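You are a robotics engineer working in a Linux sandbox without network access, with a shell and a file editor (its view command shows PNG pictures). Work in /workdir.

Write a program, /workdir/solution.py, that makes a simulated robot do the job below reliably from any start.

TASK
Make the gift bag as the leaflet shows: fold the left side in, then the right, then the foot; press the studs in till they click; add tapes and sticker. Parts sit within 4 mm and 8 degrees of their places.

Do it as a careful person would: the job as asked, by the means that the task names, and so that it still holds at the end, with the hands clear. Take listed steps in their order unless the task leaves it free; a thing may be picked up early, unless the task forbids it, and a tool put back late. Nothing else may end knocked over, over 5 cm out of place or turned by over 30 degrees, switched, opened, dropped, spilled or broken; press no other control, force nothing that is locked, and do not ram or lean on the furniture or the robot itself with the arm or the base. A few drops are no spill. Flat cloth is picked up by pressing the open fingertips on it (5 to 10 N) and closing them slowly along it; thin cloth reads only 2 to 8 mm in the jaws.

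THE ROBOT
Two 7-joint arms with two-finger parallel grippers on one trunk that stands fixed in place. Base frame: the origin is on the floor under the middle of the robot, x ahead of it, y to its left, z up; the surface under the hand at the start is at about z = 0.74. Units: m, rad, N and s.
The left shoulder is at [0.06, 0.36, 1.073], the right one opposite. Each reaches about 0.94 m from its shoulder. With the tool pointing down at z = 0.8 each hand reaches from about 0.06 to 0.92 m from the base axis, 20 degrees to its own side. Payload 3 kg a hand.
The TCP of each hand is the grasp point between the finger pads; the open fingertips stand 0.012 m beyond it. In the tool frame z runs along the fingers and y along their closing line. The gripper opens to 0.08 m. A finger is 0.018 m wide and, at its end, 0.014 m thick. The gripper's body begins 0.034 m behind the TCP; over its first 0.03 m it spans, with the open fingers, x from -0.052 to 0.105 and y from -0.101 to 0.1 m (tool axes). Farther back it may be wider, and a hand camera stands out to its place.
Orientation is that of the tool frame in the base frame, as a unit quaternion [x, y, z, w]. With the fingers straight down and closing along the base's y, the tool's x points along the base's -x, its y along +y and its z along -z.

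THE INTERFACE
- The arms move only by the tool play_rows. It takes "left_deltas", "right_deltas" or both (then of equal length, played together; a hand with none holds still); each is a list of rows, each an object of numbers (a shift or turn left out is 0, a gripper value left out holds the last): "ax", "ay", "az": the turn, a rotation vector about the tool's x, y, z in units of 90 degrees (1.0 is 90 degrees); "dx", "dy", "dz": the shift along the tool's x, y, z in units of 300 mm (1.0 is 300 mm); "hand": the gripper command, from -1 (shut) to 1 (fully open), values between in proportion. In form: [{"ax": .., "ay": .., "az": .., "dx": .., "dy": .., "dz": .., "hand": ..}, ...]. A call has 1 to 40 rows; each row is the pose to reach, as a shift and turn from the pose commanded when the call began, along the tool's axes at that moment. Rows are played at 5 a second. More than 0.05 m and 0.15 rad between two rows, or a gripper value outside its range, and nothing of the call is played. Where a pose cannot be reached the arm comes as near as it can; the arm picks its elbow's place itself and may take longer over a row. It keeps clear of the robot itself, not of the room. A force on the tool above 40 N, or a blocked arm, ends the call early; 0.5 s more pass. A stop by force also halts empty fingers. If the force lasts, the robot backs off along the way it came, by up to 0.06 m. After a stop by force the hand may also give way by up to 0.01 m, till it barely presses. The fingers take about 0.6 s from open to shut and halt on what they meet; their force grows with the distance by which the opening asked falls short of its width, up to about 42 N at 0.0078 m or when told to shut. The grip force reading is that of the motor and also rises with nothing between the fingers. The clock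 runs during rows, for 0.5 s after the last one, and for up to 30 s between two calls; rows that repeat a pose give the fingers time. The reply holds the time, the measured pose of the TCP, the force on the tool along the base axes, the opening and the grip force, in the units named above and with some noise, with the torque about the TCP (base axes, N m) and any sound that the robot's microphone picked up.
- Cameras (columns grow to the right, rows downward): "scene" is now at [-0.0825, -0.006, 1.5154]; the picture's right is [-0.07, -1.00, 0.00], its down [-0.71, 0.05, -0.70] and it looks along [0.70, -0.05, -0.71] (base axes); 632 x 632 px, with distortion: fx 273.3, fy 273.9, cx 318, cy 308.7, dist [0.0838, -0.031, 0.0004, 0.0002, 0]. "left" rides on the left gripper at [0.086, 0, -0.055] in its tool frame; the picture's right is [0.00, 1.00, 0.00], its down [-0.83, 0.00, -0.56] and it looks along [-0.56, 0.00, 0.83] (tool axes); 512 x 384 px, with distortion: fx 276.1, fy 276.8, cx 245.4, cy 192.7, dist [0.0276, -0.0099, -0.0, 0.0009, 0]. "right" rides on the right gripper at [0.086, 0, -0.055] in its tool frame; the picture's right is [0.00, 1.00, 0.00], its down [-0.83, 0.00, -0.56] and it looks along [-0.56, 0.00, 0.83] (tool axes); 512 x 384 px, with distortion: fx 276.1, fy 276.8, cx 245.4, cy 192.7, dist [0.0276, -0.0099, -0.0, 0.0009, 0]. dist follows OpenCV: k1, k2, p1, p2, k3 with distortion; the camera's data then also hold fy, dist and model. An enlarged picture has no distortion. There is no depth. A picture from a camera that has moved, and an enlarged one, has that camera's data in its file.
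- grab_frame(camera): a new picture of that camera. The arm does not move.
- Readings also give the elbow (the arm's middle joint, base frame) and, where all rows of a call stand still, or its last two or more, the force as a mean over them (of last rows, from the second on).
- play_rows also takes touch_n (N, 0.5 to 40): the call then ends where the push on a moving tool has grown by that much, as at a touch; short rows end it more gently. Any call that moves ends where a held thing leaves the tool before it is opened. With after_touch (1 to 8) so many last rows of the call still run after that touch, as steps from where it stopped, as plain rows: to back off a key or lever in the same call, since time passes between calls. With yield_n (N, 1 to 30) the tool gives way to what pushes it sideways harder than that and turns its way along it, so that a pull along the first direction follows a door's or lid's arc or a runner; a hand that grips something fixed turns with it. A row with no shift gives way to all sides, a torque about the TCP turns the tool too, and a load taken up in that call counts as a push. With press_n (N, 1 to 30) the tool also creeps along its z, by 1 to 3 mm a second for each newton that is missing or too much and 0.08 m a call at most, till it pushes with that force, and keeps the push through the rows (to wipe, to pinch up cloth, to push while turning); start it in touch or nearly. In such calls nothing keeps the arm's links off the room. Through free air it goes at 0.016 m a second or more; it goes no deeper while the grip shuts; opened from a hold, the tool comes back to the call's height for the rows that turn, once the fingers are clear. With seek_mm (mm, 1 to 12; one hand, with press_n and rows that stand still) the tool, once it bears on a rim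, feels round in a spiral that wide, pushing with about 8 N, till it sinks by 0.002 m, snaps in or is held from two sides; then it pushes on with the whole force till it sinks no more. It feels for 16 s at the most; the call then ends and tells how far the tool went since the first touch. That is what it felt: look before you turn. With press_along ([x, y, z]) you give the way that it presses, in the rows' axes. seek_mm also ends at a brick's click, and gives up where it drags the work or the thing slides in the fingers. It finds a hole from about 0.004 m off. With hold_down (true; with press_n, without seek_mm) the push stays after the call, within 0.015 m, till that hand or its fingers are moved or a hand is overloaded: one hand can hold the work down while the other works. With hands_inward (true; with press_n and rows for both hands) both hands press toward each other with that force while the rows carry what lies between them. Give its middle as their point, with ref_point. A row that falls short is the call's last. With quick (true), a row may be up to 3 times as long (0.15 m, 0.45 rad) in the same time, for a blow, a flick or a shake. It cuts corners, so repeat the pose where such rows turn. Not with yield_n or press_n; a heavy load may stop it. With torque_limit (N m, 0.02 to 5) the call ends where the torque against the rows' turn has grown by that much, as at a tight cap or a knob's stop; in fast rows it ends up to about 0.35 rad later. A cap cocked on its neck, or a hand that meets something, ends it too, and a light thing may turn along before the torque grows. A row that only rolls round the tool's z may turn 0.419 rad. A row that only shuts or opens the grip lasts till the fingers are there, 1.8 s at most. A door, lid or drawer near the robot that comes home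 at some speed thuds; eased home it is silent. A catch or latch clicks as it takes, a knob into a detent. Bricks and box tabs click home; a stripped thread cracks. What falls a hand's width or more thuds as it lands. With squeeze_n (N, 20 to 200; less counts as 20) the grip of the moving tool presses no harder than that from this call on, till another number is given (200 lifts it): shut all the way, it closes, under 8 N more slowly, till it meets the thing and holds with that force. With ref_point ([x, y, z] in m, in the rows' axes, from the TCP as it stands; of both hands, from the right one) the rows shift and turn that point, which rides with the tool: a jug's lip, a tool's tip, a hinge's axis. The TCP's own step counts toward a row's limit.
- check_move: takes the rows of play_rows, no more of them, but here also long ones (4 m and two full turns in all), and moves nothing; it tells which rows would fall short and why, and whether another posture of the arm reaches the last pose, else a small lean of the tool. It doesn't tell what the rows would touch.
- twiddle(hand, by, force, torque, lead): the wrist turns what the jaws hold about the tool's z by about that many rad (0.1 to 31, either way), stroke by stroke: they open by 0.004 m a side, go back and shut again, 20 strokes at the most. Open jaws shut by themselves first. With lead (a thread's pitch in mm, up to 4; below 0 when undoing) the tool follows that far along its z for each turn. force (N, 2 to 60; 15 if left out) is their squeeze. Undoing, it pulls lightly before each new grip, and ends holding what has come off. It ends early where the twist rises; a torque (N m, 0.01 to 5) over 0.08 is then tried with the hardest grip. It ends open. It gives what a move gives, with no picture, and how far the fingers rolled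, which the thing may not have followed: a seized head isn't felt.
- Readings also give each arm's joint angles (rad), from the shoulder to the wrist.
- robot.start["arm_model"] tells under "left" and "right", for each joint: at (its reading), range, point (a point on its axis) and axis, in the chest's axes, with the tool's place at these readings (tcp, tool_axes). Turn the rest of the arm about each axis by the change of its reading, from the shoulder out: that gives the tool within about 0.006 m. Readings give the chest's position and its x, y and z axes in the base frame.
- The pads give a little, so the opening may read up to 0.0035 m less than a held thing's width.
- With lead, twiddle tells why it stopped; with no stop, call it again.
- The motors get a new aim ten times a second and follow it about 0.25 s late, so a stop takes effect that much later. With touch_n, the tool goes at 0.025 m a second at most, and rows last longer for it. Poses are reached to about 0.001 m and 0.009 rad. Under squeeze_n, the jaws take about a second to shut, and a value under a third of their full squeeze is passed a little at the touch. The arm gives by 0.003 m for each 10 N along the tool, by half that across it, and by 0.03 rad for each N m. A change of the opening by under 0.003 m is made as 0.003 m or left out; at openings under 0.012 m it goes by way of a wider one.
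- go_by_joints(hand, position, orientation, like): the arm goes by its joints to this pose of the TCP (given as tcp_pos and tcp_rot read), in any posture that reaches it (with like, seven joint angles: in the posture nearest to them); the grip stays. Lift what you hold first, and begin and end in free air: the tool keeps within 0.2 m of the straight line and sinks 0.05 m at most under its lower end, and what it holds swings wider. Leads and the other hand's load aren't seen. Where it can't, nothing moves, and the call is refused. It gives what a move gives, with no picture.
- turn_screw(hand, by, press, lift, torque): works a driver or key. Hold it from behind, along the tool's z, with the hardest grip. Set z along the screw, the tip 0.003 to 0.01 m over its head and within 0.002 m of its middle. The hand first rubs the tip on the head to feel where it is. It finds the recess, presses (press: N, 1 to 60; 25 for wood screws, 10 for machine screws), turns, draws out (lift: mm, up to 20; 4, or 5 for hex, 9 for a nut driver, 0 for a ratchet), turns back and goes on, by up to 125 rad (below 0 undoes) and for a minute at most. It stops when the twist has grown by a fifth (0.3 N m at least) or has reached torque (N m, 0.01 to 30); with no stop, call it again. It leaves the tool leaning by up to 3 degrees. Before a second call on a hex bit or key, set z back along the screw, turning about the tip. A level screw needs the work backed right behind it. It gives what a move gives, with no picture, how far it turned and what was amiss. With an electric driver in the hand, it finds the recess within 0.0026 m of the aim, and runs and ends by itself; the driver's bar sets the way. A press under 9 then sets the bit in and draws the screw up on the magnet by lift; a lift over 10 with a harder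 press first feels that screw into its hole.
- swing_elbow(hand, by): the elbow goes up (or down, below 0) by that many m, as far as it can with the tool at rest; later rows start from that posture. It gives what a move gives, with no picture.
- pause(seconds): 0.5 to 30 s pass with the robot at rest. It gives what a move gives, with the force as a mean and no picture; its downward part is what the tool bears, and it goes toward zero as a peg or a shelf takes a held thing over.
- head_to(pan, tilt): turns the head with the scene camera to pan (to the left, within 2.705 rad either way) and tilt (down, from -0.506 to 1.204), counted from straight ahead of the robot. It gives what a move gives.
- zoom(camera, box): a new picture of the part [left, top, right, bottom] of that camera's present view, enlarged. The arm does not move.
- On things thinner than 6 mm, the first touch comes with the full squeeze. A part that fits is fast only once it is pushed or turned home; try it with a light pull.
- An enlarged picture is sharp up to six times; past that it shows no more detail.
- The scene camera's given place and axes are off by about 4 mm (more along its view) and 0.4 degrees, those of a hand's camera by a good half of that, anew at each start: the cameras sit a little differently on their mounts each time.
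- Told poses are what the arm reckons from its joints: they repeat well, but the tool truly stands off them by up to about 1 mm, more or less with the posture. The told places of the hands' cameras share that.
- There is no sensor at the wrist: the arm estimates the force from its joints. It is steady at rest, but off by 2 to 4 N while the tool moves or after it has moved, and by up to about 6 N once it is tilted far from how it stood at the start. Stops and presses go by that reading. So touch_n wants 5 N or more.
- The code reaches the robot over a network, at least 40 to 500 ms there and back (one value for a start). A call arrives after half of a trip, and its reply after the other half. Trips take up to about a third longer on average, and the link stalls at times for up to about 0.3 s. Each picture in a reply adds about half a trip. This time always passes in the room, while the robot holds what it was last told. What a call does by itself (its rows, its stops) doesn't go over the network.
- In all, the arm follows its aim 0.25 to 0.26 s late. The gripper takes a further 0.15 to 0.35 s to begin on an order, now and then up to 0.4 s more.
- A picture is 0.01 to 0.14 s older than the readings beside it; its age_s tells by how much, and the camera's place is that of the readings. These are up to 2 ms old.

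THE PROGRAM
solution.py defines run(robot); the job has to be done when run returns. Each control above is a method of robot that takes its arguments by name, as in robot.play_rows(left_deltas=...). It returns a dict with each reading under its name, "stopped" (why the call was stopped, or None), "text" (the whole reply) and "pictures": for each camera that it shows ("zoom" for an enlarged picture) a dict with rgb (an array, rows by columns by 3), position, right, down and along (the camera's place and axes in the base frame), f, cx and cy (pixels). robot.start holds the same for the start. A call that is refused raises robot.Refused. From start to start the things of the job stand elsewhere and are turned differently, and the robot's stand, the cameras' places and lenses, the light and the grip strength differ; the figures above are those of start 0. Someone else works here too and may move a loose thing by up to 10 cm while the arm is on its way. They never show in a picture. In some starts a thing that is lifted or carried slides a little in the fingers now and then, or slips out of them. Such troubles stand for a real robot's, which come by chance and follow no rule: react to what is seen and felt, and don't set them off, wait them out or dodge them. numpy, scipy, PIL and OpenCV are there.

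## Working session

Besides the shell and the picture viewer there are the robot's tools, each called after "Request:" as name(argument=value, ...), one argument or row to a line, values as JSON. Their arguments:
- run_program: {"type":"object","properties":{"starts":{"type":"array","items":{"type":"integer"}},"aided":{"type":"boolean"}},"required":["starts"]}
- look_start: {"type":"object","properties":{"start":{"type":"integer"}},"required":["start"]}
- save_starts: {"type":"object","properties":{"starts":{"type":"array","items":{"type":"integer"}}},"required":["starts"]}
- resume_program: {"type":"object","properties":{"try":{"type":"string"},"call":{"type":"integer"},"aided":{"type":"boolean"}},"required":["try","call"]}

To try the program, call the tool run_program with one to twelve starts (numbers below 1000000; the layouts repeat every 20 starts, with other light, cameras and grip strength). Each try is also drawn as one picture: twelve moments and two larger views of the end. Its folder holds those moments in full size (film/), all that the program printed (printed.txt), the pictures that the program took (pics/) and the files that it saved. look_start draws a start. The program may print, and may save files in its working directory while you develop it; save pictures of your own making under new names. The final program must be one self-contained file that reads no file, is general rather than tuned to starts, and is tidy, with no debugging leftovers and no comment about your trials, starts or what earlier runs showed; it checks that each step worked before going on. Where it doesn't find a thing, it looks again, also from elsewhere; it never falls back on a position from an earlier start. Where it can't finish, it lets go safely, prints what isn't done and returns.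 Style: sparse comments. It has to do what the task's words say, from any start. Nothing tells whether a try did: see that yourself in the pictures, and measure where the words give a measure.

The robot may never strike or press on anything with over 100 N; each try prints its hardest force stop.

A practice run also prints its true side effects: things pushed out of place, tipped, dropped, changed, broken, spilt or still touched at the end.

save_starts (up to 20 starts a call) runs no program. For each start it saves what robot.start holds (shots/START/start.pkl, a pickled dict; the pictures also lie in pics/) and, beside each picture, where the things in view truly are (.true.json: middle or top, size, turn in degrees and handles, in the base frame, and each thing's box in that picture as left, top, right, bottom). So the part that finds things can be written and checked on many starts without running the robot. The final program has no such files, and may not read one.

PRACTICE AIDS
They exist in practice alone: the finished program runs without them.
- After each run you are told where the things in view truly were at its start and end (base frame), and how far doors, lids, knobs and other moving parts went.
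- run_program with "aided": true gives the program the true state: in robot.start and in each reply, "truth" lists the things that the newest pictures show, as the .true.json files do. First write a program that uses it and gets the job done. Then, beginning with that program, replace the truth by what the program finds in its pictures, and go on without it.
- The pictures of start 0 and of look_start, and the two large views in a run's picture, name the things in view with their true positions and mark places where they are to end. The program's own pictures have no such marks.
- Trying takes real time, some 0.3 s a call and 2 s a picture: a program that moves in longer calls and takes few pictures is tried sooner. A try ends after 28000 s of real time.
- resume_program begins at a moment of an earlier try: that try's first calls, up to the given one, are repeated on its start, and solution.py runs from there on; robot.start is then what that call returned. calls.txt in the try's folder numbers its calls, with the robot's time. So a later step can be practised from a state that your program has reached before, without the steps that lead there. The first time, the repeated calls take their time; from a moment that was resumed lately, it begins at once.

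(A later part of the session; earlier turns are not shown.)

```bash
cd /workdir && wc -l src/*.py && cat src/10_math.py src/20_view.py
```

```text
  151 src/10_math.py
  174 src/20_view.py
  195 src/30_sheet.py
  135 src/35_parts.py
  203 src/40_arm.py
  205 src/50_table.py
  140 src/55_loose.py
  103 src/60_fold.py
   76 src/70_studs.py
  193 src/80_tapes.py
 1575 total
"""Gift bag: fold the three flaps, press in the studs, add the tapes and the sticker."""
from functools import cached_property
from itertools import product

import cv2
import numpy as np
from scipy.spatial.transform import Rotation
from scipy.stats import siegelslopes

X, Y, Z = np.eye(3)
NO_POINTS = np.zeros((0, 3))
rad, deg = np.radians, np.degrees

TABLE_Z = 0.74
WORK_AREA = np.array(list(product((0.22, 0.98), (-0.56, 0.52), [TABLE_Z])))

# The bag's frame: u to the right, v from the foot to the mouth.
HALF_U, HALF_V = 0.08, 0.11
SIDE, FOOT, FOOT_TAPER = 0.092, 0.04, 0.006
LEFT_FLAP, RIGHT_FLAP, FOOT_FLAP = range(3)
FLAP_NAMES = ("left side", "right side", "foot")
HINGE_RISE = (0.0003, 0.001, 0.002)
OPEN_ANGLES = rad([20.0, 20.0, 32.0])
STUD_PLACES = ((0.0, -0.09), (-0.055, -0.09), (0.055, -0.09))
# Name, colour, length, width and place along v.
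LABELS = (("first tape", "white", 0.06, 0.019, -0.035), ("second tape", "white", 0.06, 0.019, 0.08),
          ("sticker", "purple", 0.052, 0.03, 0.023))


class Trouble(Exception):
    """A step can't go on as planned."""


def unit(v):
    return np.asarray(v, float) / (np.linalg.norm(v) + 1e-12)


def turn(vector):
    return Rotation.from_rotvec(vector).as_matrix()


def heading(angle):
    return np.array([np.cos(angle), np.sin(angle), 0.0])


def azimuth(v):
    return np.arctan2(v[1], v[0])


def apart(a, b):
    """The level distance between two points."""
    return np.hypot(*(a - b)[:2])


def wrap(angle, centre=0.0):
    return centre + (angle - centre + np.pi) % (2 * np.pi) - np.pi


def ramp(x, low, high):
    return np.clip((x - low) / (high - low), 0.0, 1.0)


def nth(items, k):
    return items[min(k, len(items) - 1)]


def disc(size):
    return cv2.getStructuringElement(cv2.MORPH_ELLIPSE, (size, size))


def blobs(mask, least=1):
    """The pixels (column, row) of each connected patch, largest first."""
    count, labels, stats, _ = cv2.connectedComponentsWithStats(mask.astype(np.uint8))
    order = sorted(range(1, count), key=lambda k: -stats[k, 4])
    return [np.argwhere(labels == k)[:, ::-1].astype(float) for k in order if stats[k, 4] >= least]


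def depth_in(polygon, points):
    """How far each point lies inside a convex polygon."""
    polygon = np.asarray(polygon)[:, :2]
    edges = np.roll(polygon, -1, axis=0) - polygon
    normals = np.c_[-edges[:, 1], edges[:, 0]] / (np.linalg.norm(edges, axis=1, keepdims=True) + 1e-12)
    if np.sum(normals * (polygon.mean(0) - polygon)) < 0:
        normals = -normals
    return (np.asarray(points)[..., :2] @ normals.T - np.sum(normals * polygon, axis=1)).min(-1)


def crossing(eyes, points, guess):
    """Where the lines from the eyes through the points meet; near the guess where they leave it open."""
    across = [np.eye(3) - np.outer(ray, ray) for ray in map(unit, np.subtract(points, eyes))] + [0.01 * np.eye(3)]
    return np.linalg.solve(sum(across), sum(a @ point for a, point in zip(across, [*points, guess])))


def square(centre, half):
    return centre + half * np.vstack([X, Y, -X, -Y])


def solve(misses, x, width, rounds=5):
    """Robust least squares. Misses and unknowns come in units of their spread; misses beyond `width` count little."""
    for _ in range(rounds):
        miss = misses(x)
        slopes = np.array([misses(x + 1e-3 * step) - miss for step in np.eye(len(x))]) / 1e-3
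        weighted = slopes / (1 + (miss / width) ** 2) ** 1.5
        x = x - np.linalg.solve(weighted @ slopes.T + np.eye(len(x)), weighted @ miss + x)
    return x


class Pose:
    """A place with three axes (columns). Adding a vector shifts it."""

    def __init__(self, at, axes):
        self.at, self.axes = np.array(at, float), np.array(axes, float)

    def __add__(self, shift):
        return Pose(self.at + shift, self.axes)

    def world(self, points):
        return self.at + np.asarray(points) @ self.axes.T

    def local(self, points):
        return (points - self.at) @ self.axes

    def turn_to(self, other):
        return Rotation.from_matrix(self.axes.T @ other.axes).as_rotvec()


class Box:
    """A box between two corners in the axes of a pose."""

    def __init__(self, pose, low, high):
        self.pose, self.low, self.high = pose, np.minimum(low, high), np.maximum(low, high)

    def points(self, spacing=1.0):
        counts = np.ceil((self.high - self.low) / spacing).astype(int) + 1
        lattice = np.array(list(product(*map(np.linspace, self.low, self.high, counts))))
        return self.pose.world(lattice[np.any(np.isclose(lattice, self.low) | np.isclose(lattice, self.high), axis=1)])

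    def gap(self, cloud):
        """The distance to the nearest point of a cloud; below zero where that lies inside."""
        beyond = np.abs(self.pose.local(cloud) - (self.high + self.low) / 2) - (self.high - self.low) / 2
        return (np.linalg.norm(np.maximum(beyond, 0), axis=1) + np.minimum(beyond.max(1), 0)).min(initial=1.0)

    def blocks(self, eye, points, margin=0.0):
        """Which points it hides from an eye."""
        start, rays = self.pose.local(eye), (points - eye) @ self.pose.axes + 1e-12
        ends = np.sort([(self.low - margin - start) / rays, (self.high + margin - start) / rays], axis=0)
        return np.maximum(ends[0].max(-1), 0.0) < np.minimum(ends[1].min(-1), 1.0)


def clearance(boxes, cloud):
    return min(box.gap(cloud) for box in boxes)


# ---------------------------------------------------------------- pictures

def chroma(rgb):
    """Greenness and warmth; neither changes in a shadow."""
    r, g, b = np.moveaxis(np.log(rgb + 5.0), -1, 0)
    return np.stack([g - (r + b) / 2, (r - b) / 2], -1)


class View:
    """A picture with its camera. Colours are told relative to the table's, as likenesses from 0 to 1."""

    def __init__(self, picture, camera, mount, tint=None):
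        self.camera = camera
        self.rgb = np.asarray(picture["rgb"], np.float32)
        self.told = Pose(picture["position"], np.c_[picture["right"], picture["down"], picture["along"]])
        self.focal = np.array([picture["f"], picture.get("fy", picture["f"])])
        self.centre = np.array([picture["cx"], picture["cy"]]) - 0.5
        self.dist = np.asarray(picture.get("dist", np.zeros(5)), float)
        self.set_mount(mount)
        smooth = cv2.GaussianBlur(self.rgb, (0, 0), 0.7)
        colour, value = chroma(smooth), smooth.max(-1)
        self.tint, level = self._table_colour(colour[::3, ::3], value[::3, ::3], tint)
        self.green, self.warm = np.moveaxis(colour - self.tint, -1, 0).astype(np.float32)
        self.light = (value / level).astype(np.float32)
        self.hidden = np.zeros(value.shape, bool)

    @staticmethod
    def _table_colour(colour, value, tint):
        colour, value = colour[value > 40], value[value > 40]
        if tint is None:
            greenish = colour[(colour[:, 0] > 0.13) & (colour[:, 0] < 0.32) & (np.abs(colour[:, 1]) < 0.3)]
            tint = np.median(greenish, axis=0) if len(greenish) else np.array([0.2, 0.0])
        for _ in range(3):
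            near = np.linalg.norm(colour - tint, axis=1) < 0.05
            if near.sum() <= 0.03 * len(near):
                return tint, 0.6 * np.percentile(value, 80) if len(value) else 100.0
            tint = np.median(colour[near], axis=0)
        return tint, np.median(value[near])

    @cached_property
    def foreign(self):
        return ramp(np.hypot(np.minimum(self.green, 0.6 * self.green), 1.2 * self.warm), 0.06, 0.13)

    @cached_property
    def paper(self):
        return self.foreign * ramp(self.light, 0.3, 0.5)

    @cached_property
    def vivid(self):
        vivid = self.paper * ramp(np.hypot(self.green + 0.16, self.warm - 0.03), 0.15, 0.25)
        return cv2.morphologyEx(vivid, cv2.MORPH_CLOSE, disc(3))

    @cached_property
    def white(self):
        return np.maximum(self.foreign - self.vivid, 0) * ramp(self.light, 0.6, 0.9)

    @cached_property
    def purple(self):
        return ramp(-self.green, 0.25, 0.4) * ramp(0.1 * -self.green - self.warm, 0.0, 0.08)

    @cached_property
    def strip(self):
        """White, purple or a blend of the two, in any light."""
        blend = ramp(-self.green, 0.16, 0.8)
        off = np.hypot(self.green + 0.16 + 0.64 * blend, self.warm - 0.04 + 0.28 * blend)
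        return cv2.morphologyEx(1 - ramp(off, 0.13, 0.21), cv2.MORPH_OPEN, disc(5))

    @cached_property
    def wood(self):
        return ramp(self.warm, 0.12, 0.2) * ramp(0.2 - np.abs(self.green + 0.04), 0.0, 0.06)

    @cached_property
    def gold(self):
        return ramp(self.warm + 0.3 * self.green, 0.4, 0.56) * ramp(self.light, 0.15, 0.3)

    def set_mount(self, mount):
        self.eye = Pose(self.told.world(mount[:3]), self.told.axes @ turn(mount[3:]))

    def project(self, points):
        q = self.eye.local(points)
        x, y = np.clip(np.moveaxis(q[..., :2] / np.maximum(q[..., 2:], 1e-3), -1, 0), -1.7, 1.7)
        k1, k2, p1, p2, k3 = self.dist
        r2 = np.minimum(x * x + y * y, 2.9)
        gain = 1 + r2 * (k1 + r2 * (k2 + r2 * k3))
        return self.centre + self.focal * np.stack([x * gain + 2 * p1 * x * y + p2 * (r2 + 2 * x * x),
                                                    y * gain + 2 * p2 * x * y + p1 * (r2 + 2 * y * y)], -1)

    def rays(self, pixels):
        flat = ((np.reshape(pixels, (-1, 1, 2)) - self.centre) / self.focal).astype(np.float64)
        flat = cv2.undistortPoints(flat, np.eye(3), self.dist)[:, 0]
        return np.c_[flat, np.ones(len(flat))] @ self.eye.axes.T

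    def meet(self, rays, z):
        """Where rays from the camera meet a level."""
        return self.eye.at + rays * ((z - self.eye.at[2]) / np.minimum(rays[:, 2:], -1e-3))

    def scale(self, point):
        """Pixels to the metre at a point."""
        return self.focal[0] / max(self.eye.local(point)[2], 1e-3)

    def shows(self, pixels, margin=3):
        size = np.array(self.hidden.shape[::-1]) - 1
        columns, rows = np.clip(np.round(pixels), 0, size).astype(int).T
        return np.all((pixels >= margin) & (pixels <= size - margin), axis=-1) & ~self.hidden[rows, columns]

    @staticmethod
    def sample(image, pixels):
        pixels = pixels.astype(np.float32)
        return cv2.remap(image.astype(np.float32), pixels[..., 0], pixels[..., 1], cv2.INTER_LINEAR)

    def cover(self, solids, grow=0):
        """The pixels that convex solids, each given by points, cover."""
        mask = np.zeros(self.hidden.shape, np.uint8)
        for points in solids:
            points = points[self.eye.local(points)[:, 2] > 0.02]
            if len(points) > 2:
                cv2.fillConvexPoly(mask, cv2.convexHull(np.round(self.project(points) * 8).astype(np.int32)), 1, shift=3)
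        return cv2.dilate(mask, disc(2 * grow + 1)) > 0

    def normals(self, points, ahead, middles):
        """The pixels of points on outlines, and the normals there that lead away from the middles."""
        pixels = self.project(points)
        normals = (self.project(ahead) - pixels)[:, ::-1] * (1, -1)
        normals /= np.linalg.norm(normals, axis=1, keepdims=True) + 1e-9
        return pixels, normals * np.where(np.sum(normals * (pixels - self.project(middles)), axis=1) < 0, -1, 1)[:, None]

    def edges(self, likeness, pixels, normals, reach):
        """Seeks along each outward normal for where `likeness` ends. Gives the spots and which were found."""
        steps = np.arange(-2 * int(reach) - 8, 2 * int(reach) + 9) / 2
        lines = pixels[:, None] + normals[:, None] * steps[:, None]
        sideways = normals[:, None, ::-1] * (1, -1)
        like = sum(self.sample(likeness, lines + k * sideways) for k in (-1, 0, 1)) / 3
        rgb = sum(self.sample(self.rgb, lines + k * sideways) ** 2.2 for k in (-1, 0, 1)) / 3e3
        n = len(steps) - 16
        contrast = sum(like[:, k:k + n] - like[:, 16 - k:16 - k + n] for k in range(7)) / 7
        best = np.argmax(contrast - 0.15 * np.abs(steps[8:-8]) / reach, axis=1)
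        rows = np.arange(len(pixels))
        window = rgb[rows[:, None], best[:, None] + np.arange(17)]
        step = window[:, 13:].mean(1) - window[:, :4].mean(1)
        slope = np.maximum(np.einsum("nkc,nc->nk", np.diff(window[:, 2:15], axis=1), step), 0) ** 2 + 1e-6
        offset = steps[best + 8] + slope @ (np.arange(12) - 5.5) / slope.sum(1) / 2
        found = pixels + normals * offset[:, None]
        return found, (contrast[rows, best] > 0.55) & (np.abs(offset) < reach)

    def match(self, likeness, solids, centre, yaws, span, cell):
        """Slides the silhouette of some solids over the level of `centre`. Gives (score, place, yaw), best first."""
        shadows = [[(self.meet(centre + points @ turn(Z * yaw).T - self.eye.at, centre[2]) - centre)[:, :2] / cell
                    for points in solids] for yaw in yaws]
        half, slide = int(max(np.abs(part).max() for shadow in shadows for part in shadow)) + 6, int(span / cell)
        steps = np.arange(-half - slide, half + slide + 1) * cell
        pixels = self.project(centre + X * steps[None, :, None] + Y * steps[:, None, None])
        like, fits = self.sample(likeness * ~self.hidden, pixels), self.sample((2 * likeness - 1) * ~self.hidden, pixels)
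        found = []
        for yaw, shadow in zip(yaws, shadows):
            inner = np.zeros((2 * half + 1,) * 2, np.uint8)
            for part in shadow:
                cv2.fillConvexPoly(inner, cv2.convexHull(np.round((part + half) * 8).astype(np.int32)), 1, shift=3)
            outer, rim = cv2.dilate(inner, disc(9)) - inner, inner - cv2.erode(inner, disc(9))
            scores = (cv2.matchTemplate(fits, np.float32(inner / inner.sum() + rim / rim.sum()) / 2, cv2.TM_CCORR)
                      - cv2.matchTemplate(like, np.float32(outer / outer.sum()), cv2.TM_CCORR))
            _, score, _, spot = cv2.minMaxLoc(scores)
            found.append((score, centre + np.r_[np.array(spot) - slide, 0] * cell, yaw))
        return sorted(found, key=lambda item: -item[0])

    def find(self, likeness, solids, centre, yaw, span, swing, cell):
        """Matches coarsely, then finely. Gives the score and the pose."""
        for coarse in (3, 1):
            step = np.clip(1.5 * coarse * cell / np.abs(np.vstack(solids)[:, :2]).max(), 0.01, 0.15)
            yaws = yaw + step * np.arange(-round(swing / step), round(swing / step) + 1)
            score, centre, yaw = self.match(likeness, solids, centre, yaws, span, coarse * cell)[0]
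            span, swing = 16 * cell, 2 * step
        return score, Pose(centre, turn(Z * yaw))
```

```bash
cd /workdir && cat src/30_sheet.py src/35_parts.py
```

```text
# ---------------------------------------------------------------- the sheet

class Sheet:
    """The panel's middle (top face), its yaw and the three flaps' angles."""

    PANEL = np.array([(-HALF_U, -HALF_V), (HALF_U, -HALF_V), (HALF_U, HALF_V), (-HALF_U, HALF_V)])
    WING = np.array([(0, 0.0023 - HALF_V), (SIDE, 0.0023 - HALF_V), (SIDE, HALF_V), (0, HALF_V)])
    TAPERED = np.array([(0, -HALF_U), (FOOT, FOOT_TAPER - HALF_U), (FOOT, HALF_U - FOOT_TAPER), (0, HALF_U)])
    OUTLINES = (WING * (1, -1), WING, TAPERED, PANEL)

    def __init__(self, state):
        self.state = np.array(state, float)
        self.centre, self.yaw, self.angles = self.state[:3], self.state[3], self.state[4:]
        self.u, self.v = heading(self.yaw), heading(self.yaw + np.pi / 2)

    def at(self, u, v, height=0.0):
        return self.centre + self.u * u + self.v * v + Z * height

    def local(self, points):
        return (points - self.centre) @ np.c_[self.u, self.v, Z]

    def moved(self, centre, yaw):
        return Sheet(np.r_[centre, yaw, self.angles])

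    def bent(self, flap, angle):
        state = self.state.copy()
        state[4 + flap] = angle
        return Sheet(state)

    def hinge(self, flap):
        """The middle of a flap's fold line and the level direction in which the open flap points."""
        out = (-self.u, self.u, -self.v)[flap]
        return self.centre + out * (HALF_V if flap == FOOT_FLAP else HALF_U) + Z * HINGE_RISE[flap], out

    def frames(self):
        """Origin and axes of the left, right and foot flap and of the panel; the last axis leaves the inner face."""
        frames = []
        for flap, angle in enumerate(self.angles):
            origin, out = self.hinge(flap)
            normal = Z * np.cos(angle) - out * np.sin(angle)
            frames.append([origin - HINGE_RISE[flap] * normal, out * np.cos(angle) + Z * np.sin(angle),
                           (-out[1], out[0], 0.0), normal])
        return np.array(frames + [[self.centre, self.u, self.v, Z]])

    def points(self, faces, spots):
        frames = self.frames()[faces]
        return frames[..., 0, :] + frames[..., 1, :] * spots[..., :1] + frames[..., 2, :] * spots[..., 1:]

    def faces(self):
        return [self.points(k, outline) for k, outline in enumerate(self.OUTLINES)]

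    def boxes(self):
        return [Box(Pose(frame[0], frame[1:].T), np.r_[outline.min(0), 0], np.r_[outline.max(0), 0])
                for frame, outline in zip(self.frames(), self.OUTLINES)]

    def agreement(self, view):
        """The area (m2) in which the view shows the pale inside or the vivid print as this state would."""
        faces, frames = self.faces(), self.frames()
        gain = np.zeros(view.hidden.shape, np.float32)
        for k in (3, 0, 1, 2):
            inner = (view.eye.at - frames[k, 0]) @ frames[k, 3] > 0
            mask = view.cover([faces[k]]) & ~view.hidden
            gain[mask] = 2 * view.paper[mask] - view.vivid[mask] - 1 if inner else 2 * view.vivid[mask] - 1
        return gain.sum() / view.scale(self.centre) ** 2

    def outline(self, view, reach):
        """Finds the silhouette in a view: faces, spots on them, normals and pixels, and how many were sought."""
        faces, spots, ahead = [], [], []
        for k, corners in enumerate(self.OUTLINES):
            for a, b in zip(corners, np.roll(corners, -1, axis=0)):
                for s in np.arange(0.004, np.linalg.norm(b - a) - 0.003, 0.004):
                    faces.append(k)
                    spots.append(a + unit(b - a) * s)
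                    ahead.append(a + unit(b - a) * (s + 0.001))
        faces, spots, corners = np.array(faces), np.array(spots), np.array(self.faces())
        pixels, normals = view.normals(self.points(faces, spots), self.points(faces, np.array(ahead)), corners.mean(1)[faces])
        scale = view.scale(self.centre)
        keep = view.shows(pixels, 6) & view.shows(pixels + 3 * normals, 3)
        for polygon, gap in product(view.project(corners), (0.3, 2.0, 2.0 + 0.003 * scale)):
            keep &= depth_in(polygon, pixels + normals * gap) < 0
        faces, spots, pixels, normals = faces[keep], spots[keep], pixels[keep], normals[keep]
        if not keep.any():
            return faces, spots, normals, pixels, 0
        found, good = view.edges(view.paper, pixels, normals, max(reach * scale, 2.5))
        good &= view.shows(found, 5)
        return faces[good], spots[good], normals[good], found[good], len(good)


def outline_misses(view, sheet, marks, shift=0.0):
    faces, spots, normals, found, _ = marks
    return np.sum((view.project(sheet.points(faces, spots) + shift) - found) * normals, axis=1) / view.scale(sheet.centre)


def fit_sheet(views, sheet, reaches=(0.012, 0.005, 0.0025)):
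    """Fits the sheet's silhouette to the views. Gives the sheet and the share of its outline that was seen."""
    prior, scaled = sheet.state, np.zeros(7)
    slack = np.r_[0.01, 0.01, 0.0001, 0.1, 0.06, 0.06, 0.08]

    def misses(scaled):
        return np.concatenate([outline_misses(view, Sheet(prior + scaled * slack), mark) for view, mark in zip(views, marks)])

    for reach in reaches:
        marks = [Sheet(prior + scaled * slack).outline(view, reach) for view in views]
        if sum(len(mark[0]) for mark in marks) < 15:
            return sheet, 0.0
        scaled = solve(lambda x: misses(x) / 0.0015, scaled, reach / 0.006)
    state = prior + scaled * slack
    state[4:] = np.clip(state[4:], 0.0, np.pi)
    return Sheet(state), np.sum(np.abs(misses(scaled)) < 0.0013) / sum(mark[4] for mark in marks)


def read_angle(views, sheet, flap):
    """The sheet with that flap at the angle which the views agree with best."""
    trials = [sheet.bent(flap, angle) for angle in rad(np.r_[10:130:10, 130:181:4])]
    return max(trials, key=lambda trial: sum(trial.agreement(view) for view in views))


def foot_angle(views, sheet):
    """The angle at which two views show the same print on the foot's outer face, or None."""
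    spots = np.array(list(product(np.linspace(0.012, FOOT - 0.003, 14), np.linspace(-0.07, 0.07, 80))))

    def likeness(angle):
        points = sheet.bent(FOOT_FLAP, angle).points(FOOT_FLAP, spots)
        prints = [view.sample(np.dstack([view.green, view.warm]), view.project(points)[None])[0] for view in views]
        return unit((prints[0] - prints[0].mean(0)).ravel()) @ unit((prints[1] - prints[1].mean(0)).ravel())

    angle = max(rad(np.arange(80, 181, 2)), key=likeness)
    return angle if likeness(angle) > 0.6 else None


def find_sheet(view, guesses, span, swing):
    """Looks for the sheet round some guesses. Gives it with the share of its outline that was seen."""
    found = []
    for guess in guesses:
        solids = guess.moved(np.zeros(3), 0.0).faces()
        matches = view.match(view.paper, solids, guess.centre, guess.yaw + np.arange(-swing, swing + 0.01, 0.08), span, 0.005)
        _, centre, yaw = matches[0]
        _, centre, yaw = view.match(view.paper, solids, centre, yaw + np.linspace(-0.09, 0.09, 7), 0.03, 0.003)[0]
        found.append(fit_sheet([view], guess.moved(centre, yaw)))
    return max(found, key=lambda item: item[0].agreement(view) + 0.01 * item[1])


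# ---------------------------------------------------------------- the cameras' seats

CAMERA = Pose((0.086, 0, -0.055), np.c_[(0, 1, 0), (-0.8265, 0, -0.5629), (-0.5629, 0, 0.8265)])
HAND_SLACK = (0.002, 0.002, 0.003, 0.004, 0.004, 0.004)
HEAD_SLACK = (0.004, 0.004, 0.012, 0.007, 0.007, 0.007)
# Edges of a wide open finger's pad that its camera sees, in the tool's axes.
PAD_EDGES = np.array([[(8.32, 41.53, 9.13), (8.7, 49.73, 8.97)], [(8.7, 49.73, 8.97), (8.99, 49.63, -7.98)],
                      [(8.03, 47.64, -7.51), (-8.09, 48.13, -7.05)], [(-8.09, 48.13, -7.05), (-8.33, 41.06, -6.68)]]) / 1000


def pad_marks(view, reach):
    """Points on the finger pads' outlines, with their normals and the pixels where they were found."""
    edges = view.told.world(CAMERA.local(np.stack([PAD_EDGES, PAD_EDGES * (1, -1, 1)])))
    starts, ends = edges[:, :, :1], edges[:, :, 1:]
    points = (starts + (ends - starts) * np.linspace(0.22, 0.78, 5)[:, None]).reshape(-1, 3)
    middles = np.repeat(edges.mean((1, 2)), 20, axis=0)
    pixels, normals = view.normals(points, np.repeat(ends.reshape(-1, 3), 5, axis=0), middles)
    level = np.median(view.sample(view.light, view.project(0.7 * middles + 0.3 * points)[None]))
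    found, good = view.edges(1 - ramp(view.light / max(level, 0.02), 1.3, 1.7), pixels, normals, reach)
    return points[good], normals[good], found[good]


def fit_mounts(views, sheet):
    """Finds how each camera sits, from the sheet's outline and the open fingers. Gives mounts, sheet and shares."""
    cameras = sorted({view.camera for view in views})
    slack = np.concatenate([(0.01, 0.01, 0.003, 0.1, 0.06, 0.06, 0.08)] + [np.full(3 * len(views), 0.0005)]
                           + [HEAD_SLACK if name == "scene" else HAND_SLACK for name in cameras])

    def apply(scaled):
        x = scaled * slack
        mounts = dict(zip(cameras, x[7 + 3 * len(views):].reshape(-1, 6)))
        for view in views:
            view.set_mount(mounts[view.camera])
        return mounts, Sheet(sheet.state + x[:7]), x[7:7 + 3 * len(views)].reshape(-1, 3)

    def misses(scaled):
        _, trial, shifts = apply(scaled)
        return np.concatenate(
            [outline_misses(view, trial, mark, shift) / 0.0009 for view, mark, shift in zip(views, marks, shifts)]
            + [np.sum((view.project(points) - found) * normals, axis=1) / 0.7 for view, (points, normals, found) in pads])

    scaled = np.zeros(len(slack))
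    for reach, pad_reach, width in ((0.016, 0, 6.0), (0.007, 0, 2.0), (0.004, 9, 4.0), (0.003, 3, 1.0)):
        _, fitted, _ = apply(scaled)
        marks = [fitted.outline(view, reach) for view in views]
        pads = [(view, pad_marks(view, pad_reach)) for view in views if pad_reach and view.camera != "scene"]
        scaled = solve(misses, scaled, width, 3)
    mounts, fitted, shifts = apply(scaled)
    shares = [np.sum(np.abs(outline_misses(view, fitted, mark, shift)) < 0.0013) / max(mark[4], 1)
              for view, mark, shift in zip(views, marks, shifts)]
    return mounts, fitted, shares


# ---------------------------------------------------------------- the other things on the table

RACK_TOP = 0.045
# Colour, and the box in the thing's own axes: tilt, low corner and high corner.
FIXTURES = {"leaflet": ("foreign", rad(-30), (-0.21, 0, 0), (0.21, 0, 0.305)),
            "stud holder": ("wood", 0.0, (-0.018, -0.07, 0), (0.018, 0.07, 0.016)),
            "tape holder": ("foreign", 0.0, (-0.025, -0.095, 0), (0.025, 0.095, RACK_TOP))}


def find_fixture(view, name, table_z, last=None):
    """The thing's box, or None. It is sought near its last place if it has one."""
    colour, tilt, low, high = FIXTURES[name]
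    solid = Box(Pose(np.zeros(3), turn(X * tilt)), low, high).points()
    centre, span = (WORK_AREA.mean(0), 0.6) if last is None else (last.pose.at, 0.14)
    centre, yaw, swing = np.r_[centre[:2], table_z], -np.pi / 2, np.pi / 2
    for _ in range(2):
        score, pose = view.find(getattr(view, colour), [solid], centre, yaw, span, swing, 0.002)
        centre, yaw, span, swing = pose.at, wrap(azimuth(pose.axes[:, 0]), -np.pi / 2), 0.05, 0.3
    return Box(Pose(centre, pose.axes @ turn(X * tilt)), low, high) if score > 0.08 else None


def find_table(view, table_z):
    """The outline of the table's top, as far as it is in view."""
    bare = ((view.foreign < 0.4) & (view.light > 0.45) & ~view.hidden).astype(np.uint8)
    patches = blobs(cv2.morphologyEx(bare, cv2.MORPH_OPEN, disc(9)), 1500)
    if not patches:
        raise Trouble("the table isn't in view")
    hull = cv2.convexHull(np.vstack([patch for patch in patches if len(patch) > 0.2 * len(patches[0])]).astype(np.float32))
    outline = view.meet(view.rays(cv2.approxPolyDP(hull, 2.0, True)[:, 0]), table_z)
    # The near edge's face has the top's colour.
    return outline + X * 0.012 * (outline[:, :1] < outline[:, 0].min() + 0.08)


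def find_label(view, label, centre, yaw, span, cell):
    """Looks for a tape or the sticker lying level. Gives the score and its pose."""
    _, colour, length, width, _ = label
    solid = np.array(list(product((-length / 2, length / 2), (-width / 2, width / 2), [0.0])))
    return view.find(getattr(view, colour), [solid], centre, yaw, span, 0.25, cell)


class Stud:
    """The middle of a stud's head, and its axis from the pin to the top."""

    PROFILE = np.array([(0.9, -9.0), (1.6, -8.0), (6.8, -5.0), (7.0, -4.5), (7.0, 2.5), (6.5, 3.7), (5.2, 4.5), (0, 5.0)]) / 1000

    def __init__(self, centre, axis=Z):
        self.centre, self.axis = np.array(centre, float), unit(axis)
        self.tilt = np.arccos(np.clip(self.axis[2], -1, 1))

    def extent(self, directions):
        """How far it reaches from the head's middle in each direction."""
        along = (directions @ self.axis)[..., None]
        return (self.PROFILE[:, 0] * np.sqrt(np.maximum(1 - along ** 2, 0)) + self.PROFILE[:, 1] * along).max(-1)

    def points(self):
        return self.centre + 0.007 * np.array([heading(a) + Z * h for a in np.arange(8) * np.pi / 4 for h in (-0.7, 0.7)])


def gold_patches(view, level, least):
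    """Patches of gold that cover at least that share of a stud, each with its place on a level."""
    found = []
    for patch in blobs(cv2.morphologyEx((view.gold > 0.5).astype(np.uint8) * ~view.hidden, cv2.MORPH_CLOSE, disc(3)), 6):
        place = view.meet(view.rays(patch.mean(0)), level)[0]
        if least < len(patch) / (np.pi * (0.007 * view.scale(place)) ** 2) < 4:
            found.append((place, patch))
    return found


def stud_outline(view, near, screens):
    """The normals of planes through the camera that graze a stud, save where one of the boxes screens it."""
    patches = [item for item in gold_patches(view, near[2], 0.3) if apart(item[0], near) < 0.02]
    if not patches:
        return NO_POINTS
    place, patch = min(patches, key=lambda item: apart(item[0], near))
    ways = np.array([heading(a)[:2] for a in np.arange(48) * np.pi / 24])
    steps = np.linspace(-0.001, 0.003, 41) * view.scale(place)
    lines = patch[np.argmax(patch @ ways.T, axis=0)][:, None] + ways[:, None] * steps[:, None]
    # Its wall mirrors the table, so the edge lies where the last of the yellow fades.
    yellow = view.sample(view.warm + 0.6 * view.green, lines)
    yellow = yellow - yellow[:, -6:].mean(1, keepdims=True) > 0.17
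    rim = lines[np.arange(len(ways)), len(steps) - 1 - np.argmax(yellow[:, ::-1], axis=1)]
    rays = view.rays(rim)
    good = yellow.any(1) & view.shows(lines[:, -1])
    for box in screens:
        good &= ~box.blocks(view.eye.at, view.eye.at + rays * (view.eye.local(place)[2] - 0.006), 0.0015)
    planes = np.cross(view.rays(rim + ways[:, ::-1] * (-1, 1)), rays)[good]
    return planes / np.linalg.norm(planes, axis=1, keepdims=True)


def crispness(view, point, radius):
    """How much fine detail the view shows round a point."""
    scale, grey = view.scale(point), np.log(view.rgb[..., 0] + view.rgb[..., 1] + 30)
    detail = cv2.GaussianBlur(grey, (0, 0), 0.0003 * scale) - cv2.GaussianBlur(grey, (0, 0), 0.0006 * scale)
    spots = np.array([[heading(a)[:2] * r for a in np.arange(40) * np.pi / 20] for r in np.sqrt(np.linspace(0.02, 1, 12))])
    return view.sample(detail, view.project(point) + spots * radius * scale).std()


def fit_stud(views, near, screens):
    """Fits a stud to its silhouettes in close views from different sides. Gives it, or None."""
    outlines = [stud_outline(view, near, screens) for view in views]
    counts = [len(outline) for outline in outlines]
    if sorted(counts)[-2] < 24:
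        return None
    normals = np.vstack(outlines)
    eyes = np.repeat([view.eye.at for view in views], counts, axis=0)
    sights = np.repeat([view.eye.axes[:, :2] for view in views], counts, axis=0)

    def stud(x, axes):
        return Stud(near + 0.02 * x[:3], axes @ (x[3], x[4], 0.5))

    def misses(x, axes):
        # The last numbers let each silhouette slide a little in its picture.
        trial, slides = stud(x, axes), 0.0005 * np.repeat(x[5:].reshape(-1, 2), counts, axis=0)
        centres = trial.centre + np.einsum("nij,nj->ni", sights, slides)
        overlap = np.sum(normals * (centres - eyes), axis=1) + trial.extent(normals)
        return overlap / np.where(overlap > 0, 0.0005, 0.00025)

    fits = []
    for tilt, way in [(0, 0), (np.pi, 0)] + list(product(rad([35, 90, 135]), np.arange(6) * np.pi / 3)):
        axes, x = turn(heading(way) * tilt), np.zeros(5 + 2 * len(views))
        for width in (100.0, 1.5):
            x = solve(lambda x: misses(x, axes), x, width, 4)
        fits.append(((np.sum(np.minimum(misses(x, axes) ** 2, 4)) + x[5:] @ x[5:]) / len(normals), stud(x, axes)))
    misfit, best = min(fits, key=lambda fit: fit[0])
    if abs(best.axis[2]) > 0.7:
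        # On end, the outline is nearly the same both ways up; only a pin shows sharp edges on the top.
        top = best.centre + 0.007 * np.sign(best.axis[2]) * best.axis
        inverted = np.mean([crispness(view, top, 0.0026) for view, count in zip(views, counts) if count >= 24]) > 0.045
        misfit, best = min((fit for fit in fits if (fit[1].axis[2] < 0) == inverted), key=lambda fit: fit[0], default=(9.0, None))
    if best and abs(best.axis[2]) > np.cos(rad(13)):
        best = Stud(best.centre, Z * best.axis[2])
    if best: best.misfit, best.fits, best.crisp = misfit, fits, [round(1000 * crispness(view, best.centre + 0.007 * Z, 0.0026)) for view in views]
    return best if misfit < 1.2 else None
```

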